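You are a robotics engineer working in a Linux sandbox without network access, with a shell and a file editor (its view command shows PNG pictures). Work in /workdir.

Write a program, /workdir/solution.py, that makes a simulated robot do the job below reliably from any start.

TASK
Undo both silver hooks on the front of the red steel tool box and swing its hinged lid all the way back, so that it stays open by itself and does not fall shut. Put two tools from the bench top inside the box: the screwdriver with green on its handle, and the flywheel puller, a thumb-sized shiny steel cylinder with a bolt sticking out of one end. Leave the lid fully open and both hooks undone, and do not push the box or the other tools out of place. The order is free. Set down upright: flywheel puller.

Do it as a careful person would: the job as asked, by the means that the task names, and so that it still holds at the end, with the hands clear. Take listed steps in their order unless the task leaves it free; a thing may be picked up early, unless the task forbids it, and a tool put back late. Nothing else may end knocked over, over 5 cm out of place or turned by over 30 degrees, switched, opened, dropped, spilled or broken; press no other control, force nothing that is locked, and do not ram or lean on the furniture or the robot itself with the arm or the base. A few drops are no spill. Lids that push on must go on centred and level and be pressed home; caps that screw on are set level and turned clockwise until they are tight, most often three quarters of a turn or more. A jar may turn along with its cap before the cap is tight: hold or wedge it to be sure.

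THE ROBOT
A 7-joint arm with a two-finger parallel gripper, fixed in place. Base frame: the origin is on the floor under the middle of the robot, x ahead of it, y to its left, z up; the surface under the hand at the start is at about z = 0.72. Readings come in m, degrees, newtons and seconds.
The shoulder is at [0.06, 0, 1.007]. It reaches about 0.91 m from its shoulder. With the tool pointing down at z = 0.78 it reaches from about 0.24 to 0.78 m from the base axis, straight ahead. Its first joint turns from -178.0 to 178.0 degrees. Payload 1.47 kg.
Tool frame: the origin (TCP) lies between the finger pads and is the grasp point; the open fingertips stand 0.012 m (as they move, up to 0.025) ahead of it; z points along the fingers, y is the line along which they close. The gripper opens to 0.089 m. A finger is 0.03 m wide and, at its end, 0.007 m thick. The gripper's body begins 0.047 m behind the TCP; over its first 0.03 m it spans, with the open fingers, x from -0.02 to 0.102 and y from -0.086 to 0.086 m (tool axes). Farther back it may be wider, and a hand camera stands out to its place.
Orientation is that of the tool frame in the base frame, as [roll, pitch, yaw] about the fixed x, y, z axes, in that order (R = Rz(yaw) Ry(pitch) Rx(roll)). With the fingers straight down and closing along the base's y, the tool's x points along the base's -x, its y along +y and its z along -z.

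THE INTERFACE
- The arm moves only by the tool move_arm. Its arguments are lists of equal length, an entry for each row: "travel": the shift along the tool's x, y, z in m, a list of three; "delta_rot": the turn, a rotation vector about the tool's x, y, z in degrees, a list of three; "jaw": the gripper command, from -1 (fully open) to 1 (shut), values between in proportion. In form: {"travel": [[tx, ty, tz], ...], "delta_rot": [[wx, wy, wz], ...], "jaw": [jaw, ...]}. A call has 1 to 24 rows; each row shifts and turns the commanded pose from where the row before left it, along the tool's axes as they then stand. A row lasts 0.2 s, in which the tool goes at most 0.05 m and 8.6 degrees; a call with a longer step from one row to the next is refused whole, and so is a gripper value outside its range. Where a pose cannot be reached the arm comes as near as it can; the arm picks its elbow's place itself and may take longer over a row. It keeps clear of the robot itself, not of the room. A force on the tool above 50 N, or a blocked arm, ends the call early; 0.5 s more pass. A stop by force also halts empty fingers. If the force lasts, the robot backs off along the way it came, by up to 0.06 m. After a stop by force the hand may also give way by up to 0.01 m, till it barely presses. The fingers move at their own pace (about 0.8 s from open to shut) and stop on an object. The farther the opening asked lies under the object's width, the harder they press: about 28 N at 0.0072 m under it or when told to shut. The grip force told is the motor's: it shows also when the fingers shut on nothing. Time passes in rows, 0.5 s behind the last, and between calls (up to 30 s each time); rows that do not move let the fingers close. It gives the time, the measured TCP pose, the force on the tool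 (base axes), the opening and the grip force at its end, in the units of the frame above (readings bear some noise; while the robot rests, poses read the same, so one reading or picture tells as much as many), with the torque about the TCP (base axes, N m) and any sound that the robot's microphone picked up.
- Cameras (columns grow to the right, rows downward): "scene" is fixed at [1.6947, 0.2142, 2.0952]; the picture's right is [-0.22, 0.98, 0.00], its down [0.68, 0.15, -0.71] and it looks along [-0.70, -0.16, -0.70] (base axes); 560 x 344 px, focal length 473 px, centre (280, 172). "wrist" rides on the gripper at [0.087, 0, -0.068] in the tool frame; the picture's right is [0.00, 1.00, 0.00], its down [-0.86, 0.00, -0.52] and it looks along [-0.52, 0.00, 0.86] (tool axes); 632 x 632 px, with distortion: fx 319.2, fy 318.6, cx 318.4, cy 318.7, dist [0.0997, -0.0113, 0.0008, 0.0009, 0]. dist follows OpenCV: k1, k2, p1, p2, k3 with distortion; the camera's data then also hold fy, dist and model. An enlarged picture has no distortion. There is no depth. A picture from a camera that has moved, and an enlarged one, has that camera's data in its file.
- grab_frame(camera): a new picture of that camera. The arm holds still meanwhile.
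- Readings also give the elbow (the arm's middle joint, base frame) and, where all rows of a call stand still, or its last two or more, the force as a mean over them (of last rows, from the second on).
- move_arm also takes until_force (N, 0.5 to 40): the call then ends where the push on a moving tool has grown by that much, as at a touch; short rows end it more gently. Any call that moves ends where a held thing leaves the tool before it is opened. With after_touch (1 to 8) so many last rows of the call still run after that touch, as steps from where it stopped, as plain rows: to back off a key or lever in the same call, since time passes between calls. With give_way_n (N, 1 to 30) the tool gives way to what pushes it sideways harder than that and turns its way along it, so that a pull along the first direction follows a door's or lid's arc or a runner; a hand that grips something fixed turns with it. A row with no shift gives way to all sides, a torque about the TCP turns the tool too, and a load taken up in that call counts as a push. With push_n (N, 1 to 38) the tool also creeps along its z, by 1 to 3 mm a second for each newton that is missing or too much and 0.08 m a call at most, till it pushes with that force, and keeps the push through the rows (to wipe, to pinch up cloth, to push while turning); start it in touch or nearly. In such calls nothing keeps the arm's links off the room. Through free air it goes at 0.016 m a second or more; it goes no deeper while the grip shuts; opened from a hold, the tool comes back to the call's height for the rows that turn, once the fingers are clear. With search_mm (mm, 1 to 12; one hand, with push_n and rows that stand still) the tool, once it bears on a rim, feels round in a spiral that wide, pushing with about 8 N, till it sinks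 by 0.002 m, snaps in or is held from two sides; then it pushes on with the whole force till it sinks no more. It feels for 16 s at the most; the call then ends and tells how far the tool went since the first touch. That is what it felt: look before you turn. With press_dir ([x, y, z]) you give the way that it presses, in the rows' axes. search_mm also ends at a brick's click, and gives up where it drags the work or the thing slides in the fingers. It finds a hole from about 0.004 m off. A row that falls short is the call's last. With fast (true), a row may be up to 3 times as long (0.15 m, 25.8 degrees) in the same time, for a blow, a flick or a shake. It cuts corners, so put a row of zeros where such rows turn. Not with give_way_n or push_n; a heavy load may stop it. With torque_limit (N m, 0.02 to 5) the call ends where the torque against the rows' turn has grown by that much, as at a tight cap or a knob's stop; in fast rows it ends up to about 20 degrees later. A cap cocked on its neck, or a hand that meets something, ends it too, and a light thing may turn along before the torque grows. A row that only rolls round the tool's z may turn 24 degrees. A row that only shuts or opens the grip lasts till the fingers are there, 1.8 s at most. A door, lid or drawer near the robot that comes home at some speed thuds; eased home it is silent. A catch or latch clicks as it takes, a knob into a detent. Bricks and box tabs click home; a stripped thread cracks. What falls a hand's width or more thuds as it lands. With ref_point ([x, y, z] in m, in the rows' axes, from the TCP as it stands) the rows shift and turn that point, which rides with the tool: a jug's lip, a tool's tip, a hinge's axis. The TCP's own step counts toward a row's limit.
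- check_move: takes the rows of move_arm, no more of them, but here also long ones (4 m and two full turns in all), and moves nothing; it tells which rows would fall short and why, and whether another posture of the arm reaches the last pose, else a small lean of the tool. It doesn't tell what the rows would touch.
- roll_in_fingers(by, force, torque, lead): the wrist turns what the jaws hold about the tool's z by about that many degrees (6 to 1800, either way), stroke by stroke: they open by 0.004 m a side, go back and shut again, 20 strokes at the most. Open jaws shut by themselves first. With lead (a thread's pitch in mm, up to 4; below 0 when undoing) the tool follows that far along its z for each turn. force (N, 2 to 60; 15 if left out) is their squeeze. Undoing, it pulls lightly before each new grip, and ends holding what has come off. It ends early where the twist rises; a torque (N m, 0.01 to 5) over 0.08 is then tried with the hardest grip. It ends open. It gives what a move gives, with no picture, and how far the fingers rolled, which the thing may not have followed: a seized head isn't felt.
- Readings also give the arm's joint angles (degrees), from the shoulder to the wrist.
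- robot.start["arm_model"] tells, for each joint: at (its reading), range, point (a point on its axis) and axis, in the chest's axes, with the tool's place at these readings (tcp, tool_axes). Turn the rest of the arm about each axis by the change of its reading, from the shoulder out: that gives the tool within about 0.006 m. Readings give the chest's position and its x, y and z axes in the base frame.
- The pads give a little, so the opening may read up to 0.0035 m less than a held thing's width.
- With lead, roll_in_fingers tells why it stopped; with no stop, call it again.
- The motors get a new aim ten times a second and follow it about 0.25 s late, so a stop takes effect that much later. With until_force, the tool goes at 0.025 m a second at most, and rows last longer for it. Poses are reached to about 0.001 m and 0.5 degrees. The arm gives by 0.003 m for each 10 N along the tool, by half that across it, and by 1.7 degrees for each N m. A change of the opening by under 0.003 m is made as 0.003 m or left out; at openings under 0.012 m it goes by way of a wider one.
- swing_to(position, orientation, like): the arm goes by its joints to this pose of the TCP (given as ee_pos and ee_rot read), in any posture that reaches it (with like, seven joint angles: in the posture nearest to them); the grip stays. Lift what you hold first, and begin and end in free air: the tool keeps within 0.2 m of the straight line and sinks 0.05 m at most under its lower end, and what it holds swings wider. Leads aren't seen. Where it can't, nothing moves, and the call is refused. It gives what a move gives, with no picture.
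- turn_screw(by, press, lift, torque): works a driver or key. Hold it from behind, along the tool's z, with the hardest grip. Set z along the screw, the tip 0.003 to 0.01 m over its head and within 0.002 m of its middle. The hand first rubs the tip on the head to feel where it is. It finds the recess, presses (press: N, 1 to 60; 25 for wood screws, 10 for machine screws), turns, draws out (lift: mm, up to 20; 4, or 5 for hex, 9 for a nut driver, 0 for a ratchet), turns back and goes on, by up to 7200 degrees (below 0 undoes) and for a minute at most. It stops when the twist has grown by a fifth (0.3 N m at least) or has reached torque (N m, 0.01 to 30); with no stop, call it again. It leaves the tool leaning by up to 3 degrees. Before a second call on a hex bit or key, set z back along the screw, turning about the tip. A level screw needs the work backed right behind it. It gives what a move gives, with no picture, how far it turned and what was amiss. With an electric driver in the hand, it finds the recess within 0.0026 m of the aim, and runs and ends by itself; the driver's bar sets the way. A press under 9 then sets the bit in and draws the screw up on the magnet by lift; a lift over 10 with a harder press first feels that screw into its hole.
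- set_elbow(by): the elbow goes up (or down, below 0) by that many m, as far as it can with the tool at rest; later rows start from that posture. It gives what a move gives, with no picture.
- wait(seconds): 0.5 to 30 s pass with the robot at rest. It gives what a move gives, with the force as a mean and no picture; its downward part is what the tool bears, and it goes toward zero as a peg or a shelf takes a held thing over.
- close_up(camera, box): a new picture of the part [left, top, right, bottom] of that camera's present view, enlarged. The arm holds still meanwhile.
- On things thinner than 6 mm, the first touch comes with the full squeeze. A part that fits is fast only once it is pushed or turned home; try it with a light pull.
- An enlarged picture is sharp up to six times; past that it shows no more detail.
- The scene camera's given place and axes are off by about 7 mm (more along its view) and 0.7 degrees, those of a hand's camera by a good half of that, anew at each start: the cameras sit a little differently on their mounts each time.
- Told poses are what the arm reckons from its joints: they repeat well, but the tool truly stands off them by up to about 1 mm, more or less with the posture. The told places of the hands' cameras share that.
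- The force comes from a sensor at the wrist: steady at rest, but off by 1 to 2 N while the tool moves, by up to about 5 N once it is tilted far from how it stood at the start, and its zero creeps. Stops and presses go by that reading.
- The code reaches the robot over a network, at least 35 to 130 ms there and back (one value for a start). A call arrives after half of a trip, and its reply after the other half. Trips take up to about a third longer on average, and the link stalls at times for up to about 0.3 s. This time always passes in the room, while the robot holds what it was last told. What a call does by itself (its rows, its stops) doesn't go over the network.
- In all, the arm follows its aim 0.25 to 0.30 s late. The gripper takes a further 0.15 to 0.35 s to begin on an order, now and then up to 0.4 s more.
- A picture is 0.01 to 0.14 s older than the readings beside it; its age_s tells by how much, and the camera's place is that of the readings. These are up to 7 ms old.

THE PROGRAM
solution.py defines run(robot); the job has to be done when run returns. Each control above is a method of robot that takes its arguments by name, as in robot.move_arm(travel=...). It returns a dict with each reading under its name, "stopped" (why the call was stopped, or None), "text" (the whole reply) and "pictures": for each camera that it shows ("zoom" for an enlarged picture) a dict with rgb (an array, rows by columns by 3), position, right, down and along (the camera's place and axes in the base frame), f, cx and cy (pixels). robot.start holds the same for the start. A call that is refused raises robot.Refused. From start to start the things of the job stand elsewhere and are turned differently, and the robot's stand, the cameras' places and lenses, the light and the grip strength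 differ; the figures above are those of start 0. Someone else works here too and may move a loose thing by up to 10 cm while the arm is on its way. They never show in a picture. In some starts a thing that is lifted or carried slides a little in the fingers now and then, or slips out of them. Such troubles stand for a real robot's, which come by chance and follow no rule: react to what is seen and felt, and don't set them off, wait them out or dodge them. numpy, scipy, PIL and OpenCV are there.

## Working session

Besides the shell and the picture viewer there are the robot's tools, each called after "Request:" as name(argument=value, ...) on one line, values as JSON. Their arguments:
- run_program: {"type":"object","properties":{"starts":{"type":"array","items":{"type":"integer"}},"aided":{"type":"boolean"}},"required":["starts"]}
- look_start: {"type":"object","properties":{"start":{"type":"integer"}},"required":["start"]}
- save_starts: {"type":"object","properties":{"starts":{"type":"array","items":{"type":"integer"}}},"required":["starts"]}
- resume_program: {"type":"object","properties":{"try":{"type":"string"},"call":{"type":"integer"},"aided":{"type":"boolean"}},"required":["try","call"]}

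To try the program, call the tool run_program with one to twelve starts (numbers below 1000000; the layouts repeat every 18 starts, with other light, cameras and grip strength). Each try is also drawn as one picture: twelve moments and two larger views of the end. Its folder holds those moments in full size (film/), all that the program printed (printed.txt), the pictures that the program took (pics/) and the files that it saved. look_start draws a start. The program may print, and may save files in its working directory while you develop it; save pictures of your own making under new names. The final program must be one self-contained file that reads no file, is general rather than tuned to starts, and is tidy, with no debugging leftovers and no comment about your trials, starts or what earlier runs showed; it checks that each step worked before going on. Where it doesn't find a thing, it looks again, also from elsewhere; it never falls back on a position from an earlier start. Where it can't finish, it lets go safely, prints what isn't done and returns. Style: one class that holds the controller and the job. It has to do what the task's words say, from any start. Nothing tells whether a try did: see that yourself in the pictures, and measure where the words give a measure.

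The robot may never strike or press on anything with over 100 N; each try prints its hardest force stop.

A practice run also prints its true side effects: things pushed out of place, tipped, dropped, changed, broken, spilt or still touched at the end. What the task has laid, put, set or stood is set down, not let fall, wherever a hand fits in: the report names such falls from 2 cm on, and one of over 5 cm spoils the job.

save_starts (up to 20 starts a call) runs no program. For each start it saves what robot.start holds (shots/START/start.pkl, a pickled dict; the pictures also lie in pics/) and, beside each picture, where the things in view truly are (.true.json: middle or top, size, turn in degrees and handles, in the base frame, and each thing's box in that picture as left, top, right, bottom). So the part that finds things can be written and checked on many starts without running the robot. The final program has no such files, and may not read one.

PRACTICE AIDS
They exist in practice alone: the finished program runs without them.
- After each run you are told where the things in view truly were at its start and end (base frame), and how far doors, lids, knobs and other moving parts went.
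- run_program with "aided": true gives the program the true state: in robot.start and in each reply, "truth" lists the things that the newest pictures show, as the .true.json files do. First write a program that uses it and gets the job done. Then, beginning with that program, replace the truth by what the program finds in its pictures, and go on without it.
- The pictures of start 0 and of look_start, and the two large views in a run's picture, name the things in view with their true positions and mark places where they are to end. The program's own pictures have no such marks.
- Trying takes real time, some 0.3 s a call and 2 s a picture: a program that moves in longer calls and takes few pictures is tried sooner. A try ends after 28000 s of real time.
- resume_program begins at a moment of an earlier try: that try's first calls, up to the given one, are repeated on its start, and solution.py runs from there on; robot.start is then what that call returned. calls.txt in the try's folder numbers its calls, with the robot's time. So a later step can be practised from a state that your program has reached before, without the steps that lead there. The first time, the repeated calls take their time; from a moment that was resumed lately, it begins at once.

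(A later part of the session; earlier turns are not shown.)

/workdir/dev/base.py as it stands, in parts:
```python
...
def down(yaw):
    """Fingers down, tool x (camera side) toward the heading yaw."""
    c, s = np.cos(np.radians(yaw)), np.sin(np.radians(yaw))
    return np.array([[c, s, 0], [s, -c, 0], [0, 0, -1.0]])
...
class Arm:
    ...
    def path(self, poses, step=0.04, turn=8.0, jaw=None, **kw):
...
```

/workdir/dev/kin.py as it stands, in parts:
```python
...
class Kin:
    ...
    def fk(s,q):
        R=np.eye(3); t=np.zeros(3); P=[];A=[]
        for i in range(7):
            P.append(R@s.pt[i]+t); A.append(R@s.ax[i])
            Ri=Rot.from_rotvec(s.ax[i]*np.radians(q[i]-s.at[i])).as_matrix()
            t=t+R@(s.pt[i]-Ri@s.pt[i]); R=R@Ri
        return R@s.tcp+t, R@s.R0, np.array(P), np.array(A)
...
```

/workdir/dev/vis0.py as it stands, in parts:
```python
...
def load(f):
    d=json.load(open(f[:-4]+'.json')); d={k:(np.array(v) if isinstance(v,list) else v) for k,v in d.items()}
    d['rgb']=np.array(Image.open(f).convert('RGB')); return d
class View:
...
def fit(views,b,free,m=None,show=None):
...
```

Request:
run_program(starts=[4,12,6], aided=true)

```text
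start 4: the program ran to its end; ended at 178 s after 116 calls; force stops 0; side effects: none; picture: runs/006_start4/film.png
truly, at the start (base frame, m): left tool box hook middle [0.667, 0.3, 0.833], turned to 0.0 degrees (shut 0.0, open 90.0); right tool box hook middle [0.433, 0.3, 0.833], turned to 0.0 degrees (shut 0.0, open 90.0); tool box lid middle [0.55, 0.212, 0.856], turned to -0.0 degrees (shut 0.0, open 100.0); flywheel puller middle [0.675, -0.155, 0.74], turned 180.0 degrees; flat screwdriver middle [0.507, -0.361, 0.731], turned 175.0 degrees
truly, at the end (base frame, m): left tool box hook middle [0.698, 0.3, 0.794], turned to 81.1 degrees (shut 0.0, open 90.0); right tool box hook middle [0.4, 0.3, 0.788], turned to 89.9 degrees (shut 0.0, open 90.0); tool box lid middle [0.549, 0.086, 0.909], turned to 100.0 degrees (shut 0.0, open 100.0); flywheel puller middle [0.435, 0.21, 0.743], turned 60.0 degrees; steel tool box top [0.549, 0.209, 0.722], turned -180.0 degrees; flat screwdriver middle [0.571, 0.21, 0.734], turned 0.0 degrees; puller bolt middle [0.435, 0.21, 0.782], turned to 0.0 degrees (shut 0.0, open 1440.0); steel tool box middle [0.549, 0.209, 0.775], turned -180.0 degrees; puller spindle middle [0.435, 0.21, 0.759], slid to 0.0 (shut 0.0, open 0.006)
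truly, parts that move: left tool box hook turns from 0 (shut) to 90 (open) degrees: 0 at the start, 0 to 81.1 on the way, 81.1 at the end; right tool box hook turns from 0 (shut) to 90 (open) degrees: 0 at the start, 0 to 89.9 on the way, 89.9 at the end; tool box lid turns from 0 (shut) to 100 (open) degrees: -0 at the start, -0 to 100 on the way, 100 at the end; puller bolt turns from 0 (shut) to 1440 (open) degrees: 0 at the start, 0 to 0 on the way, 0 at the end; puller spindle slides from 0 (shut) to 6 (open) mm: 0 at the start, 0 to 0 on the way, 0 at the end; breather hose tip turns from -70 (shut) to 70 (open) degrees: -0 at the start, -0 to -0 on the way, -0 at the end; stator lead arch turns from -70 (shut) to 70 (open) degrees: -0.5 at the start, -0.5 to -0.5 on the way, -0.5 at the end
manded pose now lies on the row's line, as far along as the tool got
t124 go [0.53  0.21  0.745] err [-0.1  0.7  8.1] [21, 28, 3, 118, -2, 34, 26] [-0.2, 0.9, -1.2] 0.0227 
   TRUTH flat screwdriver [0.571 0.21  0.735] 0.0 1 in tool [0.041  0.0008 0.0182]
t126 go [0.53 0.21 0.87] err [-0.4 -1.7 -0.7] [20, 15, 4, 115, -1, 50, 25] [-0.1, 0.2, -0.1] 0.0355 
t129 go [0.53 0.21 1.08] err [ 0.3 -0.9  0.8] [20, 7, 4, 89, -1, 83, 24] [0.1, 0.1, 0.2] 0.0888 
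t133 go [ 0.58 -0.1   1.08] err [ 0.6 -0.1  0. ] [-4, 11, -7, 85, 1, 85, -112] [0.1, 0.8, 0.0] 0.0888 
t136 go [ 0.655 -0.135  0.92 ] err [-0.1 -1.1  0.5] [-12, 30, -1, 84, 0, 66, -163] [0.3, 0.3, 0.8] 0.0888 
t140 go [ 0.655 -0.135  0.92 ] err [ 0.  -1.1 -0.8] [0, 31, -17, 84, 9, 67, -78] [0.2, 0.0, 0.1] 0.0888 
t144 go [ 0.675 -0.155  0.83 ] err [-0.2 -1.2 -0.3] [-10, 40, -6, 83, 4, 57, -136] [0.1, 0.4, 0.1] 0.0547 
t149 go [ 0.675 -0.155  0.758] err [-0.6 -1.3  0.4] [-10, 46, -5, 84, 4, 49, -136] [-0.1, 0.3, 0.1] 0.0547 
0.0269 28.1
t153 go [ 0.675 -0.155  0.8  ] err [-1.5 -1.3 -0.3] [-11, 42, -5, 84, 4, 54, -136] [-0.6, 0.6, -2.4] 0.0269 
   TRUTH flywheel puller [ 0.673 -0.156  0.782] 180.0 0 in tool [ 0.0005 -0.0002  0.0177]
t157 go [ 0.625 -0.155  1.08 ] err [ 0.6 -0.6 -0.3] [-12, 24, -4, 66, 1, 90, -136] [0.6, -0.1, -2.3] 0.0269 
   TRUTH flywheel puller [ 0.626 -0.155  1.062] 180.0 0 in tool [0.0003 0.0007 0.0177]
t160 go [0.435 0.21  1.08 ] err [1.  0.4 0.5] [11, -10, 16, 108, 3, 81, 27] [0.1, 0.1, -2.0] 0.0269 
   TRUTH flywheel puller [0.436 0.21  1.063] 60.0 0 in tool [0.     0.0003 0.0175]
t164 go [0.435 0.21  0.78 ] err [ 0.6 -0.1  0. ] [13, 13, 16, 137, -7, 31, 35] [0.4, 0.3, -1.8] 0.0269 
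   TRUTH flywheel puller [0.436 0.21  0.762] 60.0 0 in tool [ 0.0004 -0.0002  0.018 ]
STOP stopped in row 7: the force on the tool changed by as much as was asked; the commanded pose now lies on the row's line, as far along as the tool got
t167 go [0.435 0.21  0.75 ] err [ 0.3  0.1 12.6] [16, 15, 12, 137, -7, 28, 35] [0.2, 0.1, -1.6] 0.0269 
   TRUTH flywheel puller [0.435 0.21  0.745] 60.0 0 in tool [-0.0002  0.      0.0176]
t170 go [0.435 0.21  0.87 ] err [-0.1 -1.  -0.3] [15, 0, 14, 134, 0, 46, 30] [0.1, 0.2, -0.1] 0.04 
   TRUTH flywheel puller [0.435 0.21  0.743] 60.0 0 in tool [ 0.0005 -0.0014  0.1267]
t173 go [0.435 0.21  1.08 ] err [ 0.1 -1.8 -1.1] [14, -10, 13, 109, 2, 81, 27] [0.3, 0.3, -0.7] 0.0888 
t176 go [0.55 0.24 1.08] err [ 0.5 -0.6 -0.8] [14, 14, 14, 81, -4, 85, -62] [-0.2, 0.7, 0.2] 0.0888

start 12: the program ran to its end; ended at 175 s after 116 calls; force stops 1, the hardest at 93 N; side effects: none; picture: runs/006_start12/film.png
truly, at the start (base frame, m): left tool box hook middle [0.717, 0.2, 0.833], turned to 0.0 degrees (shut 0.0, open 90.0); right tool box hook middle [0.483, 0.2, 0.833], turned to 0.0 degrees (shut 0.0, open 90.0); tool box lid middle [0.6, 0.112, 0.856], turned to -0.0 degrees (shut 0.0, open 100.0); flywheel puller middle [0.725, -0.255, 0.74], turned 180.0 degrees; flat screwdriver middle [0.385, -0.437, 0.731], turned -94.0 degrees
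truly, at the end (base frame, m): left tool box hook middle [0.748, 0.201, 0.791], turned to 85.0 degrees (shut 0.0, open 90.0); right tool box hook middle [0.45, 0.2, 0.788], turned to 88.8 degrees (shut 0.0, open 90.0); tool box lid middle [0.599, 0.112, 0.856], turned to -0.0 degrees (shut 0.0, open 100.0); flywheel puller middle [0.506, 0.111, 0.88], turned 60.0 degrees; puller bolt middle [0.506, 0.111, 0.918], turned to 0.0 degrees (shut 0.0, open 1440.0); puller spindle middle [0.506, 0.111, 0.895], slid to 0.0 (shut 0.0, open 0.006); steel tool box middle [0.599, 0.11, 0.775], turned -180.0 degrees
truly, parts that move: left tool box hook turns from 0 (shut) to 90 (open) degrees: 0 at the start, 0 to 85 on the way, 85 at the end; right tool box hook turns from 0 (shut) to 90 (open) degrees: 0 at the start, 0 to 88.8 on the way, 88.8 at the end; tool box lid turns from 0 (shut) to 100 (open) degrees: -0 at the start, -0 to 100 on the way, -0 at the end; puller bolt turns from 0 (shut) to 1440 (open) degrees: 0 at the start, 0 to 0 on the way, 0 at the end; puller spindle slides from 0 (shut) to 6 (open) mm: 0 at the start, 0 to 0 on the way, 0 at the end
e, as far along as the tool got
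t122 go [0.58  0.11  0.745] err [0.2 1.4 6.2] [-3, 32, 16, 114, -14, 36, 22] [-0.4, -0.1, -0.6] 0.0232 
   TRUTH flat screwdriver [0.622 0.11  0.734] -1.0 0 in tool [0.0418 0.0014 0.0172]
t125 go [0.58 0.11 0.87] err [-0.8 -2.3 -0.3] [-6, 18, 19, 111, -8, 52, 17] [-0.6, 0.0, 0.1] 0.0357 
t128 go [0.58 0.11 1.08] err [-0.7 -1.7 -0.9] [-5, 11, 20, 86, -4, 84, 14] [-0.4, -0.2, -0.1] 0.0889 
t131 go [ 0.58 -0.1   1.08] err [-0.5 -2.2  0.5] [-25, 11, 16, 85, -3, 84, -109] [-0.3, -0.2, 0.2] 0.0889 
t135 go [ 0.705 -0.235  0.92 ] err [-0.6 -1.9  0.9] [-29, 52, 19, 50, -15, 80, -164] [-0.3, 0.0, -0.1] 0.0889 
t140 go [ 0.705 -0.235  0.92 ] err [-0.6 -1.6 -0.4] [-23, 50, 5, 50, -4, 79, -79] [0.0, -0.5, 0.0] 0.0889 
t144 go [ 0.725 -0.255  0.83 ] err [-0.4 -2.  -0.6] [-26, 64, 14, 41, -13, 76, -137] [0.1, -0.1, -0.2] 0.0547 
t149 go [ 0.725 -0.255  0.758] err [-0.7 -2.  -0.2] [-26, 69, 13, 45, -13, 68, -136] [-0.1, 0.1, -0.1] 0.0547 
0.027 27.7
t153 go [ 0.725 -0.255  0.8  ] err [-0.2 -1.5 -0.1] [-26, 66, 13, 44, -13, 72, -137] [-0.2, -0.3, -1.6] 0.027 
   TRUTH flywheel puller [ 0.724 -0.256  0.783] 180.0 0 in tool [ 0.0008 -0.0004  0.0169]
t157 go [ 0.675 -0.255  1.08 ] err [ 10.2  -0.7 -71.5] [-25, 57, 12, 23, -11, 100, -140] [-0.3, -0.1, -1.4] 0.027 
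   TRUTH flywheel puller [ 0.684 -0.255  0.992] 180.0 0 in tool [ 0.0012 -0.0007  0.0165]
t160 go [0.485 0.11  1.08 ] err [ 10.   -1.1 -72.1] [-13, -6, 26, 116, 3, 69, 12] [-0.3, 0.1, -2.0] 0.027 
   TRUTH flywheel puller [0.496 0.109 0.991] 60.0 0 in tool [ 0.001  -0.0001  0.0169]
STOP stopped in row 6: the force on the tool passed its limit at 93 N (the readings are from after the stop); the commanded pose is now the measured one
t163 go [0.485 0.11  0.78 ] err [ 20.    0.4 104.9] [-11, 3, 26, 128, -2, 48, 16] [0.0, -0.4, -1.4] 0.027 
   TRUTH flywheel puller [0.505 0.11  0.88 ] 60.0 0 in tool [-0.0001  0.0004  0.0049]
STOP stopped in row 2: the force on the tool changed by as much as was asked; the commanded pose now lies on the row's line, as far along as the tool got
t166 go [0.485 0.11  0.75 ] err [ 20.3   0.6 134.8] [-11, 3, 26, 128, -2, 47, 16] [-0.1, -0.2, 0.4] 0.027 
t168 go [0.485 0.11  0.87 ] err [10.1  0.2 14. ] [-11, 0, 26, 132, -1, 44, 16] [10.1, -0.2, 18.0] 0.0407 
t171 go [0.485 0.11  1.08 ] err [ 0.4 -0.4  0.4] [-10, -10, 23, 108, 4, 79, 12] [0.2, -0.2, 0.0] 0.0889 
t174 go [0.6  0.14 1.08] err [ 0.6 -0.5 -0.2] [-6, 18, 26, 77, -8, 87, -70] [-0.2, -0.2, 0.0] 0.0889

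start 6: the program ran to its end; ended at 175 s after 116 calls; force stops 0; side effects: none; picture: runs/006_start6/film.png
truly, at the start (base frame, m): left tool box hook middle [0.667, 0.25, 0.833], turned to 0.0 degrees (shut 0.0, open 90.0); right tool box hook middle [0.433, 0.25, 0.833], turned to 0.0 degrees (shut 0.0, open 90.0); tool box lid middle [0.55, 0.162, 0.856], turned to -0.0 degrees (shut 0.0, open 100.0); flywheel puller middle [0.675, -0.205, 0.74], turned 180.0 degrees; flat screwdriver middle [0.478, -0.526, 0.731], turned -42.0 degrees; pliers middle [0.432, -0.067, 0.728], turned 70.0 degrees; small ring spanner middle [0.467, -0.099, 0.724], turned 67.0 degrees; long ring spanner middle [0.482, -0.127, 0.724], turned 66.0 degrees
truly, at the end (base frame, m): left tool box hook middle [0.698, 0.251, 0.794], turned to 80.8 degrees (shut 0.0, open 90.0); right tool box hook middle [0.4, 0.25, 0.789], turned to 88.6 degrees (shut 0.0, open 90.0); tool box lid middle [0.549, 0.036, 0.909], turned to 100.0 degrees (shut 0.0, open 100.0); flywheel puller middle [0.435, 0.16, 0.743], turned 60.0 degrees; steel tool box top [0.549, 0.16, 0.722], turned -180.0 degrees; flat screwdriver middle [0.569, 0.159, 0.734], turned -179.0 degrees; puller bolt middle [0.435, 0.16, 0.782], turned to 0.0 degrees (shut 0.0, open 1440.0); steel tool box middle [0.549, 0.16, 0.775], turned -180.0 degrees; puller spindle middle [0.435, 0.16, 0.759], slid to 0.0 (shut 0.0, open 0.006)
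truly, parts that move: left tool box hook turns from 0 (shut) to 90 (open) degrees: 0 at the start, 0 to 80.8 on the way, 80.8 at the end; right tool box hook turns from 0 (shut) to 90 (open) degrees: 0 at the start, 0 to 88.6 on the way, 88.6 at the end; tool box lid turns from 0 (shut) to 100 (open) degrees: -0 at the start, -0 to 100 on the way, 100 at the end; puller bolt turns from 0 (shut) to 1440 (open) degrees: 0 at the start, 0 to 0 on the way, 0 at the end; puller spindle slides from 0 (shut) to 6 (open) mm: 0 at the start, 0 to 0 on the way, 0 at the end; breather hose tip turns from -70 (shut) to 70 (open) degrees: -0 at the start, -0 to -0 on the way, -0 at the end
.4  0.1  0. ] [0, 21, 22, 72, -8, 88, 21] [0.0, -0.3, 0.2] 0.0883 
t131 go [ 0.58 -0.1   1.08] err [-0.8  0.   0.1] [-29, 11, 20, 86, -4, 84, -108] [0.4, 0.0, 0.2] 0.0883 
t135 go [ 0.655 -0.185  0.92 ] err [-0.7  0.5  0.4] [-36, 34, 26, 80, -16, 69, -158] [0.1, -0.3, 0.1] 0.0883 
t139 go [ 0.655 -0.185  0.92 ] err [-0.6  0.   0.7] [-25, 33, 10, 80, -6, 68, -74] [-0.3, 0.1, -0.1] 0.0883 
t143 go [ 0.675 -0.205  0.83 ] err [-0.1 -0.8 -1.1] [-32, 45, 19, 77, -15, 60, -130] [-0.2, 0.2, 0.1] 0.0543 
t147 go [ 0.675 -0.205  0.758] err [ 0.4  0.  -0.9] [-31, 51, 17, 79, -17, 53, -129] [-0.2, -0.2, 0.2] 0.0543 
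0.0268 28.1
t152 go [ 0.675 -0.205  0.8  ] err [-0.8 -0.3 -1.2] [-32, 47, 18, 79, -16, 57, -130] [0.1, -0.3, -2.0] 0.0268 
   TRUTH flywheel puller [ 0.674 -0.206  0.782] 180.0 0 in tool [-0.0005 -0.0005  0.0168]
t155 go [ 0.625 -0.205  1.08 ] err [-1.  -0.3 -1.3] [-33, 29, 21, 61, -10, 92, -135] [-0.2, -0.2, -1.4] 0.0268 
   TRUTH flywheel puller [ 0.624 -0.206  1.062] 180.0 0 in tool [-0.0006 -0.0003  0.0167]
t159 go [0.435 0.16  1.08 ] err [-0.5 -0.3 -2. ] [-23, -19, 39, 113, 12, 82, 12] [-0.4, 0.0, -1.4] 0.0268 
   TRUTH flywheel puller [0.435 0.16  1.061] 60.0 0 in tool [ 0.0005 -0.0003  0.017 ]
t162 go [0.435 0.16  0.78 ] err [-0.2  0.6 -1.5] [-23, 13, 44, 142, -18, 30, 36] [-0.4, -0.2, -1.3] 0.0268 
   TRUTH flywheel puller [0.435 0.16  0.762] 60.0 0 in tool [0.0001 0.0006 0.0165]
STOP stopped in row 6: the force on the tool changed by as much as was asked; the commanded pose now lies on the row's line, as far along as the tool got
t165 go [0.435 0.16  0.75 ] err [-0.3  0.4 12.7] [-20, 16, 41, 141, -23, 28, 40] [-2.7, -2.7, 8.3] 0.0268 
   TRUTH flywheel puller [0.435 0.16  0.746] 60.0 0 in tool [0.0003 0.0004 0.0167]
   TRUTH flat screwdriver [0.569 0.159 0.736] -179.0 2 in tool [0.1342 0.0019 0.0269]
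   TRUTH steel tool box [0.549 0.158 0.778] -180.0 2 in tool [ 0.1143  0.0028 -0.0151]
t168 go [0.435 0.16  0.87 ] err [-0.4 -1.2 -0.1] [-27, -6, 50, 139, 6, 45, 18] [-0.1, 0.1, 0.5] 0.0401 
   TRUTH flywheel puller [0.435 0.16  0.743] 60.0 0 in tool [ 0.0002 -0.001   0.1269]
   TRUTH flat screwdriver [0.569 0.159 0.734] -179.0 0 in tool [0.1342 0.0005 0.1361]
   TRUTH steel tool box [0.549 0.16  0.775] -180.0 0 in tool [ 0.1142 -0.0006  0.0951]
t171 go [0.435 0.16  1.08 ] err [ 0.7 -0.1  0.3] [-26, -19, 41, 112, 12, 82, 12] [-0.2, 0.2, 0.1] 0.0883 
t174 go [0.55 0.19 1.08] err [ 0.8 -0.3  1.2] [-17, 13, 44, 86, -9, 84, -62] [-0.1, -0.7, 0.2] 0.0883
```

```bash
cd /workdir/runs; for s in 4 12; do head -62 006_start$s/printed.txt; done; ls 006_start6/film
```

```text
[0.55 0.21 0.72]
swing [0.5  0.25 1.15] -> [0.4998 0.2494 1.1499] [-179.8, -0.1, 89.9] [29.4, 8.7, 0.0, 76.1, 0.2, 95.3, -60.4] None
   TRUTH flywheel puller [ 0.675 -0.155  0.74 ] 180.0 0 in tool [-0.4048  0.1773  0.4086]
   TRUTH flat screwdriver [ 0.507 -0.361  0.731] 175.0 0 in tool [-0.6111  0.0097  0.4178]
   TRUTH steel tool box [0.55  0.21  0.775] 180.0 0 in tool [-0.04    0.0516  0.3747]
t7 go [0.65 0.21 1.02] err [ 0.4 -0.2 -0.2] [27, 33, -12, 64, 6, 84, 16] [0.1, 0.0, -0.2] 0.0888 
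t13 go [0.43 0.24 1.02] err [-0.2 -0.2 -0.1] [27, -7, 6, 116, 1, 71, -128] [0.0, 0.1, -0.3] 0.0888 
t16 go [0.55 0.34 1.  ] err [-0.2 -0.1 -0.2] [32, 24, 4, 79, -2, 76, -54] [-0.3, 0.3, -0.3] 0.0888 
t20 go [0.431  0.3471 0.9249] err [0.6 0.  0.7] [45, 18, 3, 100, -11, 74, -38] [-0.5, -0.1, 0.2] 0.0248 
t24 go [0.431  0.3264 0.8476] err [-0.3  0.4  0.7] [43, 20, 3, 110, -13, 61, -37] [0.2, 0.0, 0.2] 0.0248 
18 [0.0026 0.0005 0.0021] [4.1, 0.5, 1.1] 0.0096 18.4 15.2 None
48 [0.0026 0.0006 0.0029] [4.8, 0.2, 2.0] 0.0096 18.9 43.2 None
78 [0.0009 0.0004 0.0036] [0.5, 0.3, 3.7] 0.0096 18.0 70.2 None
90 [-0.0004  0.0004  0.0026] [-1.4, -1.1, 3.7] 0.0096 18.8 82.0 None
94 [-0.0009  0.0005  0.0025] [-2.7, -1.3, 3.8] 0.0096 18.5 85.7 None
98 [-0.0014  0.0004  0.0019] [-2.3, -0.4, 2.7] 0.0096 18.8 89.7 None
t36 go [0.3987 0.3574 0.9056] err [-0.9 -0.   0.8] [46, 17, 6, 105, -12, 71, -33] [0.3, 0.2, -0.6] 0.0216 
t38 go [0.6389 0.3471 0.9196] err [0.4 0.4 0.6] [39, 39, -2, 73, -26, 64, -39] [-0.2, 0.7, 0.0] 0.0248 
t42 go [0.6654 0.3264 0.847 ] err [0.1 0.1 1.1] [36, 45, -2, 75, -27, 55, -38] [0.1, 0.1, 0.0] 0.0248 
18 [-0.0024  0.0001  0.0013] [-4.5, -1.3, 2.2] 0.0096 16.6 14.1 None
48 [-0.0013  0.0004  0.002 ] [-4.0, -1.0, 3.1] 0.0096 16.4 41.6 None
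78 [0.0011 0.0005 0.005 ] [0.2, -0.3, 4.6] 0.0096 16.5 66.4 None
90 [0.0033 0.0004 0.0074] [4.1, 0.9, 4.8] 0.0096 16.1 74.3 None
94 [0.004  0.0003 0.008 ] [5.8, 1.9, 4.9] 0.0096 16.9 77.5 None
98 [0.0043 0.0001 0.0078] [9.0, 2.4, 3.5] 0.0096 16.0 81.1 None
t55 go [0.6581 0.3574 0.898 ] err [-0.7  0.5  0.6] [39, 45, -1, 66, -26, 64, -39] [0.1, 0.1, 0.3] 0.0216 
t57 go [0.55 0.34 1.  ] err [-0.1 -0.3  0.7] [28, 25, 9, 79, -4, 76, -53] [-0.6, 0.2, 0.7] 0.0888 
t62 go [0.55  0.23  0.979] err [-0.7 -0.3  0.3] [28, 13, -4, 98, 1, 68, 24] [0.0, -0.1, 0.0] 0.0403 
t65 go [0.55  0.23  0.899] err [-0.2 -0.3  0. ] [28, 17, -3, 106, 1, 56, 24] [0.0, -0.2, 0.3] 0.0403 
10 [-0.0001  0.0012 -0.0016] [2.4, 1.8, -3.0] 0.0096 27.2 8.9 None
50 [-0.0002  0.0024  0.0008] [0.3, 3.6, 1.9] 0.0096 27.5 48.7 None
95 [-0.0001 -0.0014  0.0009] [0.4, -2.4, 1.6] 0.0096 28.0 95.6 None
99 [-0.0001 -0.0015  0.0004] [-0.8, -2.4, 1.7] 0.0096 27.6 99.8 None
101 [-0.0001  0.0014  0.0029] [-0.4, 2.0, 6.4] 0.0096 27.8 100.0 None
t77 go [ 0.55   -0.0177  0.9408] err [-0.2  0.2 -0.2] [-16, 29, -14, 102, 62, 102, -50] [0.0, 0.3, -0.2] 0.0312 
t80 go [ 0.55   -0.0177  1.1408] err [-0.9 -0.  -0.3] [8, 4, -10, 83, 1, 93, -3] [0.0, 0.1, -0.3] 0.0888 
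t84 go [0.55 0.26 1.1 ] err [-0.4 -0.8 -0.4] [21, 17, 8, 74, -2, 90, -61] [-0.7, 0.5, -0.2] 0.0888 
t88 go [ 0.42 -0.28  1.08] err [-0.1 -0.9  1.1] [-9, -5, -28, 103, -2, 81, -126] [-0.1, 0.2, 0.1] 0.0888 
swing [ 0.558 -0.366  0.93 ] -> [ 0.5579 -0.3657  0.9308] [-179.9, 0.2, 175.1] [-16.0, 33.3, -27.8, 81.0, 15.9, 69.4, 139.5] None
t99 go [ 0.5478 -0.365   0.8   ] err [0.1 0.  0. ] [-18, 40, -24, 92, 19, 52, 137] [-0.4, 0.3, -0.1] 0.0547 
t103 go [ 0.5478 -0.365   0.7485] err [-0.  -0.2  0.3] [-19, 46, -22, 92, 21, 47, 135] [-0.1, 0.2, 0.1] 0.0547 
0.0232 28.5
t106 go [ 0.5478 -0.365   0.8   ] err [0.1 0.2 0.4] [-18, 40, -24, 92, 20, 52, 136] [-0.2, 0.2, -1.0] 0.0232 
   TRUTH flat screwdriver [ 0.507 -0.361  0.782] 175.0 0 in tool [0.0411 0.0003 0.0184]
t110 go [ 0.5478 -0.365   1.06  ] err [ 0.1 -0.7 -1.3] [-19, 32, -29, 62, 14, 90, 141] [0.0, 0.3, -0.9] 0.0232 
   TRUTH flat screwdriver [ 0.507 -0.362  1.04 ] 175.0 0 in tool [0.0411 0.0001 0.0186]
t114 go [ 0.42 -0.15  1.06] err [ 0.3 -0.1 -1.3] [-2, -18, -17, 119, -6, 78, 72] [0.2, 0.2, -0.6] 0.0232 
   TRUTH flat screwdriver [ 0.42  -0.191  1.041] -90.0 0 in tool [0.0409 0.0003 0.0178]
t117 go [0.53 0.21 1.06] err [-0.2 -0.2 -0.9] [21, 7, 3, 94, 0, 79, 24] [0.1, 0.1, 0.2] 0.0232 
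   TRUTH flat screwdriver [0.571 0.21  1.041] 0.0 0 in tool [ 0.0412 -0.0001  0.0182]
t120 go [0.53 0.21 0.78] err [-0.1 -0.5 -0.9] [21, 24, 3, 118, -2, 37, 25] [0.2, 0.3, -0.2] 0.0232 
   TRUTH flat screwdriver [0.571 0.209 0.761] 0.0 0 in tool [0.041  0.0005 0.0183]
STOP stopped in row 9: the force on the tool changed by as much as was asked; the commanded pose now lies on the row's line, as far along as the tool got
t124 go [0.53  0.21  0.745] err [-0.1  0.7  8.1] [21, 28, 3, 118, -2, 34, 26] [-0.2, 0.9, -1.2] 0.0227 
   TRUTH flat screwdriver [0.571 0.21  0.735] 0.0 1 in tool [0.041  0.0008 0.0182]
t126 go [0.53 0.21 0.87] err [-0.4 -1.7 -0.7] [20, 15, 4, 115, -1, 50, 25] [-0.1, 0.2, -0.1] 0.0355 
t129 go [0.53 0.21 1.08] err [ 0.3 -0.9  0.8] [20, 7, 4, 89, -1, 83, 24] [0.1, 0.1, 0.2] 0.0888 
t133 go [ 0.58 -0.1   1.08] err [ 0.6 -0.1  0. ] [-4, 11, -7, 85, 1, 85, -112] [0.1, 0.8, 0.0] 0.0888 
t136 go [ 0.655 -0.135  0.92 ] err [-0.1 -1.1  0.5] [-12, 30, -1, 84, 0, 66, -163] [0.3, 0.3, 0.8] 0.0888 
t140 go [ 0.655 -0.135  0.92 ] err [ 0.  -1.1 -0.8] [0, 31, -17, 84, 9, 67, -78] [0.2, 0.0, 0.1] 0.0888 
t144 go [ 0.675 -0.155  0.83 ] err [-0.2 -1.2 -0.3] [-10, 40, -6, 83, 4, 57, -136] [0.1, 0.4, 0.1] 0.0547 
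t149 go [ 0.675 -0.155  0.758] err [-0.6 -1.3  0.4] [-10, 46, -5, 84, 4, 49, -136] [-0.1, 0.3, 0.1] 0.0547 
[0.6  0.11 0.72]
swing [0.5  0.25 1.15] -> [0.5005 0.25   1.1499] [-179.9, -0.1, 89.9] [31.9, 8.8, -2.7, 76.0, 0.6, 95.3, -60.7] None
   TRUTH flywheel puller [ 0.725 -0.255  0.74 ] 180.0 0 in tool [-0.5053  0.2261  0.4086]
   TRUTH flat screwdriver [ 0.385 -0.437  0.731] -94.0 0 in tool [-0.6879 -0.1136  0.4179]
   TRUTH steel tool box [0.6   0.11  0.775] 180.0 0 in tool [-0.1405  0.1004  0.3745]
t7 go [0.7  0.11 1.02] err [-0.1  0.1  1. ] [18, 42, -16, 50, 11, 90, 5] [-0.2, 0.3, -0.4] 0.0889 
t14 go [0.48 0.14 1.02] err [-1.   0.   0.6] [18, -7, 0, 116, 0, 71, -142] [-0.3, 0.3, -0.1] 0.0889 
t17 go [0.6  0.24 1.  ] err [-0.4  0.2  0.5] [24, 24, 0, 80, 0, 76, -66] [-0.5, 0.3, 0.3] 0.0889 
t21 go [0.481  0.2471 0.9249] err [ 0.4 -0.6  0.4] [34, 12, 2, 108, -14, 69, -48] [-0.1, 0.4, -0.2] 0.0247 
t25 go [0.481  0.2264 0.8476] err [ 0.4 -0.6 -0. ] [32, 16, 2, 116, -15, 57, -47] [-0.1, 0.3, 0.0] 0.0247 
18 [ 0.005  -0.0006  0.0043] [6.9, -0.2, 1.8] 0.0095 18.9 8.7 None
48 [ 0.0033 -0.0007  0.0057] [1.8, -2.3, 6.7] 0.0095 18.4 37.6 None
78 [-0.001  -0.0007  0.0046] [-5.4, -1.4, 7.2] 0.0095 18.3 67.7 None
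90 [-0.0023 -0.0006  0.0035] [-7.4, -1.4, 5.8] 0.0095 18.5 79.9 None
94 [-0.0031 -0.0006  0.0021] [-8.6, -2.1, 5.2] 0.0095 18.0 85.0 None
98 [-0.0034 -0.0007  0.0016] [-8.1, -1.8, 4.6] 0.0095 18.3 88.8 None
t37 go [0.4487 0.2574 0.9056] err [-0.5 -0.7  0.5] [34, 10, 5, 114, -14, 66, -44] [-0.4, 0.5, -0.1] 0.0217 
t40 go [0.6889 0.2471 0.9196] err [-0.5  0.6  0.8] [29, 35, -2, 80, -26, 57, -47] [-0.2, 0.1, 0.0] 0.0247 
t44 go [0.7154 0.2264 0.847 ] err [-0.5 -0.1  0.5] [26, 43, -2, 79, -27, 49, -46] [-0.4, 0.2, -0.2] 0.0247 
18 [-0.0025  0.0005  0.0014] [-5.5, 0.7, -0.3] 0.0095 16.1 17.8 None
48 [-0.0029  0.0006  0.0026] [-6.9, -0.3, 0.1] 0.0095 16.8 46.5 None
78 [-0.0009  0.0006  0.0056] [-5.3, -0.4, 2.9] 0.0095 16.4 70.2 None
90 [0.0008 0.0003 0.0076] [-2.8, 0.1, 3.5] 0.0095 16.4 78.6 None
94 [0.0015 0.0005 0.0079] [-1.3, -0.1, 3.5] 0.0095 16.4 81.9 None
98 [0.0023 0.0004 0.0084] [-1.8, -0.2, 3.9] 0.0095 15.9 85.0 None
t58 go [0.7081 0.2574 0.898 ] err [-0.9 -0.7 -1. ] [28, 42, -1, 74, -26, 57, -47] [-0.5, 0.2, -0.8] 0.022 
t60 go [0.6  0.24 1.  ] err [-0.6 -0.1  1.1] [17, 23, 9, 81, -4, 76, -64] [-0.3, 0.1, 0.0] 0.0889 
t64 go [0.6   0.13  0.979] err [-1.3 -1.   0. ] [17, 16, -5, 95, 1, 69, 13] [-0.5, 0.0, -0.1] 0.0399 
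t68 go [0.6   0.13  0.899] err [-0.4 -0.1  0.1] [17, 20, -4, 103, 2, 58, 12] [-0.1, 0.3, 0.0] 0.0399 
10 [-0.0007  0.0016 -0.0015] [1.5, 3.8, -2.6] 0.0095 27.7 9.0 None
50 [-0.0006  0.0013  0.0008] [0.7, 3.1, 1.0] 0.0095 27.6 49.3 None
95 [-0.0004 -0.0021 -0.0003] [3.3, -1.2, -0.2] 0.0095 27.6 96.0 None
99 [-0.0004 -0.0014  0.0002] [1.1, -2.2, 0.1] 0.0095 27.6 99.6 None
101 [-0.0003  0.001   0.0026] [0.3, 0.7, 5.5] 0.0095 27.7 100.0 None
t80 go [ 0.6    -0.1177  0.9408] err [-0.9 -0.  -0.3] [-32, 47, -4, 72, 57, 109, -42] [0.3, -0.1, 0.1] 0.0312 
t82 go [ 0.6    -0.1177  1.1408] err [-0.5 -0.4 -0.7] [-3, 20, -14, 63, 5, 98, -15] [0.4, 0.2, -0.3] 0.0885 
t85 go [0.6  0.16 1.1 ] err [-0.4 -0.3 -0.1] [12, 19, 6, 70, -2, 91, -72] [-0.2, 0.5, -0.3] 0.0885 
t90 go [ 0.42 -0.28  1.08] err [-0.8 -0.5  0. ] [-15, -5, -22, 104, -2, 81, -126] [0.0, 0.1, 0.0] 0.0885 
swing [ 0.389 -0.386  0.93 ] -> [ 0.3892 -0.3863  0.9303] [179.9, 0.1, -93.8] [-38.7, 9.5, -11.4, 111.8, 2.2, 59.1, 42.7] None
t98 go [ 0.3882 -0.3962  0.8   ] err [0.1 0.1 0.6] [-42, 22, -8, 118, 5, 41, 40] [0.0, 0.4, 0.3] 0.0543 
t102 go [ 0.3882 -0.3962  0.7485] err [ 0.2  0.2 -0.5] [-43, 29, -8, 118, 7, 34, 39] [-0.4, 0.2, 0.0] 0.0543 
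0.0232 28.1
t106 go [ 0.3882 -0.3962  0.8   ] err [ 0.1 -0.1 -0.2] [-42, 22, -9, 118, 5, 40, 40] [-0.1, 0.1, -0.8] 0.0232 
   TRUTH flat screwdriver [ 0.385 -0.438  0.783] -95.0 0 in tool [0.0419 0.0005 0.0167]
t109 go [ 0.3882 -0.3962  1.06  ] err [-0.7  0.5 -0.3] [-39, 7, -12, 93, 2, 80, 42] [-0.3, 0.2, -0.8] 0.0232 
   TRUTH flat screwdriver [ 0.384 -0.437  1.043] -95.0 0 in tool [0.0415 0.0007 0.0166]
t112 go [ 0.42 -0.15  1.06] err [ 0.   0.4 -0.2] [-26, -18, 3, 120, 1, 78, 67] [-0.4, 0.0, -0.8] 0.0232 
   TRUTH flat screwdriver [ 0.419 -0.191  1.043] -91.0 0 in tool [0.0414 0.001  0.0169]
t115 go [0.58 0.11 1.06] err [-0.1  0.1 -0.8] [-4, 11, 18, 89, -4, 80, 14] [-0.6, 0.0, -0.6] 0.0232 
   TRUTH flat screwdriver [0.621 0.109 1.042] -1.0 0 in tool [0.041  0.001  0.0173]
t118 go [0.58 0.11 0.78] err [ 0.3 -0.1 -0.8] [-4, 28, 17, 114, -13, 40, 21] [-0.5, 0.1, -0.5] 0.0232 
   TRUTH flat screwdriver [0.622 0.109 0.762] -1.0 0 in tool [0.0417 0.0008 0.0173]
STOP stopped in row 9: the force on the tool changed by as much as was asked; the commanded pose now lies on the row's line, as far along as the tool got
t122 go [0.58  0.11  0.745] err [0.2 1.4 6.2] [-3, 32, 16, 114, -14, 36, 22] [-0.4, -0.1, -0.6] 0.0232 
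   TRUTH flat screwdriver [0.622 0.11  0.734] -1.0 0 in tool [0.0418 0.0014 0.0172]
t125 go [0.58 0.11 0.87] err [-0.8 -2.3 -0.3] [-6, 18, 19, 111, -8, 52, 17] [-0.6, 0.0, 0.1] 0.0357 
t128 go [0.58 0.11 1.08] err [-0.7 -1.7 -0.9] [-5, 11, 20, 86, -4, 84, 14] [-0.4, -0.2, -0.1] 0.0889 
t131 go [ 0.58 -0.1   1.08] err [-0.5 -2.2  0.5] [-25, 11, 16, 85, -3, 84, -109] [-0.3, -0.2, 0.2] 0.0889 
t135 go [ 0.705 -0.235  0.92 ] err [-0.6 -1.9  0.9] [-29, 52, 19, 50, -15, 80, -164] [-0.3, 0.0, -0.1] 0.0889 
t140 go [ 0.705 -0.235  0.92 ] err [-0.6 -1.6 -0.4] [-23, 50, 5, 50, -4, 79, -79] [0.0, -0.5, 0.0] 0.0889 
t144 go [ 0.725 -0.255  0.83 ] err [-0.4 -2.  -0.6] [-26, 64, 14, 41, -13, 76, -137] [0.1, -0.1, -0.2] 0.0547 
t149 go [ 0.725 -0.255  0.758] err [-0.7 -2.  -0.2] [-26, 69, 13, 45, -13, 68, -136] [-0.1, 0.1, -0.1] 0.0547 
00_0s.png
01_15s.png
02_31s.png
03_43s.png
04_55s.png
05_71s.png
06_86s.png
07_108s.png
08_122s.png
09_139s.png
10_164s.png
11_175s.png
```

View /workdir/runs/006_start6/film.png

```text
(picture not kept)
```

```bash
cd /workdir; ls runs/006_start6; cat > dev/t2.py <<'E'
import sys; sys.path.insert(0,'dev')
from kin import *
exec(open('dev/base.py').read())
from scipy.optimize import least_squares
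k=Kin(pickle.load(open('shots/4/start.pkl','rb')))
def show(q,by):
    x,S,P,A=k.fk(q); print(np.round(q).astype(int),'tcp',x.round(3),'elbow',P[3].round(3),'wrist',P[5].round(3),'ax6',A[5].round(2),'ax5',A[4].round(2),'gap',(P[5]-0.08*A[5])[1].round(3)-(by-0.112))
show([-20, 16, 41, 141, -23, 28, 40],0.16)
show([-23, 13, 44, 142, -18, 30, 36],0.16)
show([16, 15, 12, 137, -7, 28, 35],0.21)
show([21, 28, 3, 118, -2, 34, 26],0.21)
def ik(p,R,wa):
    b=np.degrees(np.arctan2(p[1],p[0]-.06))
    def r(q):
        x,S,P,A=k.fk(q); return np.r_[(x-p)*1000,np.degrees(Rot.from_matrix(R@S.T).as_rotvec())*5,A[5]@[np.cos(np.radians(wa)),np.sin(np.radians(wa)),0]*50]
    return least_squares(r,[b,20,0,100,0,50,b],bounds=k.rng.T).x
for by in (0.21,0.11):
  for x in (0.435,0.53,0.61,0.66):
    for z in (0.755,1.06):
      for wa in (10,0):
        show(ik(np.array([x,by,z]),down(0),wa),by)
E
python3 dev/t2.py
cat > dev/t3.py <<'E'
import sys,glob,pickle; sys.path.insert(0,'dev')
from vis0 import *
for d in sorted(glob.glob('runs/006_*')):
    D={f.split('_')[-1][:-4]:pickle.load(open(f,'rb')) for f in sorted(glob.glob(d+'/v*.pkl'))}
    V={k:View(v['pic']) for k,v in D.items()}
    t=[t for t in D['A']['truth'] if t['name']=='tool box lid'][0]; B=np.array(t['pivot'])-[0,-0.083,0.109]; print(d,B)
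    for ks in ('ABCD','ABC','ABD','AB','BC'):
        print(ks,end=' '); fit([V[k] for k in ks],[B[0]+.005,B[1]-.005,.72,0,.18,.08,.139],[0,1,3])
    fit([V[k] for k in 'ABCD'],[B[0]+.005,B[1]-.005,.72,0,.18,.08,.139],[0,1,2,3,4,5,6])
E
python3 dev/t3.py
```

```text
calls.txt
film
film.png
pics
printed.txt
solution.py
v01_A.pkl
v02_C.pkl
v03_D.pkl
v04_B.pkl
v05_B2.pkl
v06_O.pkl
v07_S0.pkl
v08_S1.pkl
v09_S2.pkl
v10_S3.pkl
v11_S4.pkl
v12_S5.pkl
v13_S6.pkl
v14_S7.pkl
v15_P0.pkl
v16_P1.pkl
v17_P1.pkl
v18_P2.pkl
v19_P3.pkl
v20_P4.pkl
v21_P5.pkl
v22_P6.pkl
v23_P7.pkl
v24_E.pkl
[-20  16  41 141 -23  28  40] tcp [0.438 0.163 0.766] elbow [ 0.184 -0.008  1.278] wrist [0.377 0.114 1.011] ax6 [-0.65  0.76 -0.01] ax5 [ 0.37  0.31 -0.88] gap 0.0049999999999999975
[-23  13  44 142 -18  30  36] tcp [0.433 0.157 0.777] elbow [ 0.169 -0.006  1.284] wrist [0.372 0.113 1.024] ax6 [-0.59  0.81  0.  ] ax5 [ 0.4   0.29 -0.87] gap 0.0
[ 16  15  12 137  -7  28  35] tcp [0.441 0.207 0.766] elbow [0.178 0.045 1.277] wrist [0.375 0.165 1.012] ax6 [-0.56  0.83 -0.  ] ax5 [ 0.4   0.26 -0.88] gap 1.3877787807814457e-17
[ 21  28   3 118  -2  34  26] tcp [0.531 0.21  0.754] elbow [0.231 0.069 1.241] wrist [0.463 0.177 1.001] ax6 [-0.43  0.9   0.01] ax5 [ 0.5   0.24 -0.83] gap 0.006000000000000005
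[ 69  21 -38 136  26  29  10] tcp [0.435 0.21  0.755] elbow [0.141 0.123 1.266] wrist [0.36  0.197 1.002] ax6 [-0.17  0.98  0.  ] ax5 [ 0.48  0.09 -0.87] gap 0.020000000000000004
[ 84  28 -52 135  41  34   0] tcp [0.435 0.21  0.755] elbow [0.118 0.16  1.252] wrist [0.359 0.21  1.002] ax6 [-0.  1.  0.] ax5 [ 0.56  0.   -0.83] gap 0.032000000000000015
[-46 -26  62 111  23  82  10] tcp [0.435 0.21  1.06 ] elbow [0.022 0.107 1.282] wrist [0.36  0.197 1.307] ax6 [-0.17  0.98  0.  ] ax5 [ 0.98  0.17 -0.14] gap 0.020000000000000004
[-59 -39  65 110  34  89   0] tcp [0.435 0.21  1.06 ] elbow [0.015 0.166 1.25 ] wrist [0.359 0.21  1.307] ax6 [0. 1. 0.] ax5 [ 1.   -0.   -0.02] gap 0.032000000000000015
[ 48  30 -24 118  20  36  10] tcp [0.53  0.21  0.755] elbow [0.203 0.125 1.236] wrist [0.455 0.197 1.002] ax6 [-0.17  0.98  0.  ] ax5 [ 0.58  0.1  -0.81] gap 0.020000000000000004
[ 63  36 -40 116  35  40   0] tcp [0.53  0.21  0.755] elbow [0.184 0.165 1.222] wrist [0.454 0.21  1.002] ax6 [-0.  1.  0.] ax5 [ 0.65  0.   -0.76] gap 0.032000000000000015
[ 88  20 -76  93  20  83  10] tcp [0.53 0.21 1.06] elbow [0.116 0.111 1.278] wrist [0.455 0.197 1.307] ax6 [-0.17  0.98  0.  ] ax5 [ 0.98  0.17 -0.13] gap 0.020000000000000004
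[ 91  34 -90  91  34  89   0] tcp [0.53 0.21 1.06] elbow [0.11  0.166 1.249] wrist [0.454 0.21  1.307] ax6 [0. 1. 0.] ax5 [ 1.   -0.   -0.02] gap 0.032000000000000015
[ 37  41 -18  98  17  44  10] tcp [0.61  0.21  0.755] elbow [0.253 0.124 1.197] wrist [0.535 0.197 1.002] ax6 [-0.17  0.98  0.  ] ax5 [ 0.68  0.12 -0.72] gap 0.020000000000000004
[ 51  46 -36  97  34  48   0] tcp [0.61  0.21  0.755] elbow [0.235 0.167 1.181] wrist [0.534 0.21  1.002] ax6 [-0.  1.  0.] ax5 [ 0.75  0.   -0.66] gap 0.032000000000000015
[ 50  29 -43  70  19  88  10] tcp [0.61 0.21 1.06] elbow [0.2   0.112 1.245] wrist [0.535 0.197 1.307] ax6 [-0.17  0.98  0.  ] ax5 [ 0.98  0.17 -0.03] gap 0.020000000000000004
[ 63  42 -73  68  39  95   0] tcp [0.61 0.21 1.06] elbow [0.198 0.161 1.216] wrist [0.534 0.21  1.307] ax6 [-0.  1.  0.] ax5 [ 1.   -0.    0.09] gap 0.032000000000000015
[ 32  49 -17  84  16  50  10] tcp [0.66  0.21  0.755] elbow [0.283 0.121 1.163] wrist [0.585 0.197 1.002] ax6 [-0.17  0.98  0.  ] ax5 [ 0.76  0.13 -0.64] gap 0.020000000000000004
[ 45  54 -36  82  36  55   0] tcp [0.66  0.21  0.755] elbow [0.266 0.165 1.145] wrist [0.584 0.21  1.002] ax6 [-0.  1.  0.] ax5 [ 0.82 -0.   -0.57] gap 0.032000000000000015
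[ 36  42 -37  46  24  97  10] tcp [0.66 0.21 1.06] elbow [0.264 0.108 1.195] wrist [0.585 0.197 1.307] ax6 [-0.17  0.98  0.  ] ax5 [0.98 0.17 0.12] gap 0.020000000000000004
[ 46  57 -83  43  62 109   0] tcp [0.66 0.21 1.06] elbow [0.272 0.142 1.161] wrist [0.584 0.21  1.307] ax6 [0. 1. 0.] ax5 [ 0.95 -0.    0.32] gap 0.032000000000000015
[ 35  12 -18 145   9  24  10] tcp [0.435 0.11  0.755] elbow [0.157 0.049 1.284] wrist [0.36  0.097 1.002] ax6 [-0.17  0.98  0.  ] ax5 [ 0.4   0.07 -0.92] gap 0.02
[ 59  15 -40 145  22  25   0] tcp [0.435 0.11  0.755] elbow [0.147 0.081 1.28 ] wrist [0.359 0.11  1.002] ax6 [0. 1. 0.] ax5 [ 0.43  0.   -0.9 ] gap 0.032
[ -9 -19  22 119   7  78  10] tcp [0.435 0.11  1.06 ] elbow [0.016 0.027 1.3  ] wrist [0.36  0.097 1.307] ax6 [-0.17  0.98  0.  ] ax5 [ 0.96  0.17 -0.2 ] gap 0.02
[-38 -26  44 119  18  81   0] tcp [0.435 0.11  1.06 ] elbow [0.009 0.086 1.287] wrist [0.359 0.11  1.307] ax6 [0. 1. 0.] ax5 [ 0.99 -0.   -0.16] gap 0.032
[ 19  23  -6 126   4  31  10] tcp [0.53  0.11  0.755] elbow [0.217 0.049 1.255] wrist [0.455 0.097 1.002] ax6 [-0.17  0.98  0.  ] ax5 [ 0.51  0.09 -0.86] gap 0.02
[ 37  25 -23 125  18  33   0] tcp [0.53  0.11  0.755] elbow [0.208 0.086 1.251] wrist [0.454 0.11  1.002] ax6 [-0.  1.  0.] ax5 [ 0.54  0.   -0.84] gap 0.032
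[ 94   4 -83 101   4  79  10] tcp [0.53 0.11 1.06] elbow [0.11  0.03  1.299] wrist [0.455 0.097 1.307] ax6 [-0.17  0.98  0.  ] ax5 [ 0.97  0.17 -0.2 ] gap 0.02
[ 96  17 -93 100  17  81   0] tcp [0.53 0.11 1.06] elbow [0.104 0.087 1.288] wrist [0.454 0.11  1.307] ax6 [0. 1. 0.] ax5 [ 0.99 -0.   -0.16] gap 0.032
[ 13  34  -2 107   2  39  10] tcp [0.61  0.11  0.755] elbow [0.264 0.046 1.219] wrist [0.535 0.097 1.002] ax6 [-0.17  0.98  0.  ] ax5 [ 0.62  0.11 -0.78] gap 0.02
[ 29  36 -19 106  17  40   0] tcp [0.61  0.11  0.755] elbow [0.255 0.087 1.214] wrist [0.534 0.11  1.002] ax6 [-0.  1.  0.] ax5 [ 0.65  0.   -0.76] gap 0.032
[17 17 -7 80  2 83 10] tcp [0.61 0.11 1.06] elbow [0.191 0.033 1.272] wrist [0.535 0.097 1.307] ax6 [-0.17  0.98  0.  ] ax5 [ 0.98  0.17 -0.12] gap 0.02
[ 50  23 -51  80  18  85   0] tcp [0.61 0.11 1.06] elbow [0.186 0.086 1.263] wrist [0.534 0.11  1.307] ax6 [-0.  1.  0.] ax5 [ 1.   -0.   -0.09] gap 0.032
[11 42 -1 92  1 45 10] tcp [0.66  0.11  0.755] elbow [0.292 0.044 1.188] wrist [0.585 0.097 1.002] ax6 [-0.17  0.98  0.  ] ax5 [ 0.7   0.12 -0.7 ] gap 0.02
[ 25  44 -18  92  17  47   0] tcp [0.66  0.11  0.755] elbow [0.284 0.087 1.183] wrist [0.584 0.11  1.002] ax6 [-0.  1.  0.] ax5 [ 0.73  0.   -0.69] gap 0.032
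[11 29 -2 62  1 89 10] tcp [0.66 0.11 1.06] elbow [0.246 0.036 1.236] wrist [0.585 0.097 1.307] ax6 [-0.17  0.98  0.  ] ax5 [ 0.98  0.17 -0.02] gap 0.02
[ 34  34 -39  61  21  91   0] tcp [0.66 0.11 1.06] elbow [0.243 0.082 1.227] wrist [0.584 0.11  1.307] ax6 [0. 1. 0.] ax5 [ 1.   -0.    0.02] gap 0.032
runs/006_start12 [0.6  0.11 0.72]
ABCD n 460 med 0.23 mount mm [ 3.6813  1.0386 -0.4102] deg [-0.4014  0.0128  0.2775] box [ 0.6001  0.11    0.72   -0.0065  0.18    0.08    0.139 ]
ABC n 378 med 0.33 mount mm [ 6.007   5.4433 -0.2215] deg [ 0.2429 -0.3468  1.1865] box [ 0.6     0.1098  0.72   -0.0258  0.18    0.08    0.139 ]
ABD n 375 med 0.2 mount mm [ 8.5611 -6.2788 -4.3355] deg [-0.5111  0.0898  0.1022] box [ 0.6055  0.1178  0.72   -0.0029  0.18    0.08    0.139 ]
AB n 280 med 0.2 mount mm [ 0.0821  0.3015 -0.5194] deg [-0.461   0.0572  0.1909] box [ 0.5968  0.1104  0.72   -0.0051  0.18    0.08    0.139 ]
BC n 225 med 0.27 mount mm [ 0.3067  6.1326 -0.1652] deg [0.4438 0.5284 0.1432] box [ 0.6005  0.1104  0.72   -0.0027  0.18    0.08    0.139 ]
n 462 med 0.2 mount mm [3.2454 0.812  0.1811] deg [-0.4718  0.0834  0.1475] box [ 0.6001  0.1102  0.7216 -0.0039  0.1796  0.0799  0.1376]
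runs/006_start4 [0.55 0.21 0.72]
ABCD n 464 med 0.3 mount mm [ 4.5867 -2.2353 -4.8641] deg [-0.0711 -0.1914  0.1333] box [ 0.5483  0.2107  0.72   -0.0034  0.18    0.08    0.139 ]
ABC n 362 med 0.25 mount mm [ 1.0329 -4.0184 -5.746 ] deg [-0.0755  0.1034  0.1749] box [ 0.5473  0.2129  0.72   -0.0035  0.18    0.08    0.139 ]
ABD n 369 med 0.2 mount mm [11.119  -9.7898 -9.9052] deg [-0.0335 -0.0772  0.2697] box [ 0.5562  0.2201  0.72   -0.0067  0.18    0.08    0.139 ]
AB n 265 med 0.19 mount mm [-0.1904  0.8672 -3.1887] deg [-0.0618 -0.0107  0.253 ] box [ 0.5454  0.2073  0.72   -0.006   0.18    0.08    0.139 ]
BC n 228 med 0.24 mount mm [ 1.3906 -3.3164 -5.2712] deg [0.014  0.0673 0.0009] box [0.5472 0.2125 0.72   0.0002 0.18   0.08   0.139 ]
n 488 med 0.29 mount mm [ 5.7543 -3.1027 -0.157 ] deg [ 0.0646 -0.4288  0.0553] box [ 0.5474  0.2108  0.7172 -0.0031  0.1786  0.0797  0.1382]
runs/006_start6 [0.55 0.16 0.72]
ABCD n 459 med 0.34 mount mm [  2.9908   1.1588 -12.158 ] deg [-0.1157 -1.1608  0.5351] box [ 0.5483  0.1611  0.72   -0.0185  0.18    0.08    0.139 ]
ABC n 354 med 0.32 mount mm [ -0.4538  -0.4434 -13.0648] deg [-0.1751 -0.8147  0.4762] box [ 0.5479  0.1627  0.72   -0.0172  0.18    0.08    0.139 ]
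ABD n 368 med 0.26 mount mm [  7.5004  -7.6987 -17.4116] deg [-0.2404 -0.693   0.3012] box [ 0.5567  0.1708  0.72   -0.0133  0.18    0.08    0.139 ]
AB n 276 med 0.3 mount mm [  0.4237   1.5121 -11.5978] deg [-0.2715 -0.6626  0.292 ] box [ 0.5499  0.1597  0.72   -0.0131  0.18    0.08    0.139 ]
BC n 207 med 0.31 mount mm [ -6.0894  13.1391 -13.7475] deg [1.7764 0.0075 0.1004] box [ 0.5493  0.1623  0.72   -0.0089  0.18    0.08    0.139 ]
n 461 med 0.29 mount mm [ 1.1624 -3.1182 -0.3687] deg [-0.0762 -0.895   0.0939] box [ 0.548   0.1612  0.7117 -0.0088  0.1781  0.0792  0.1376]
```

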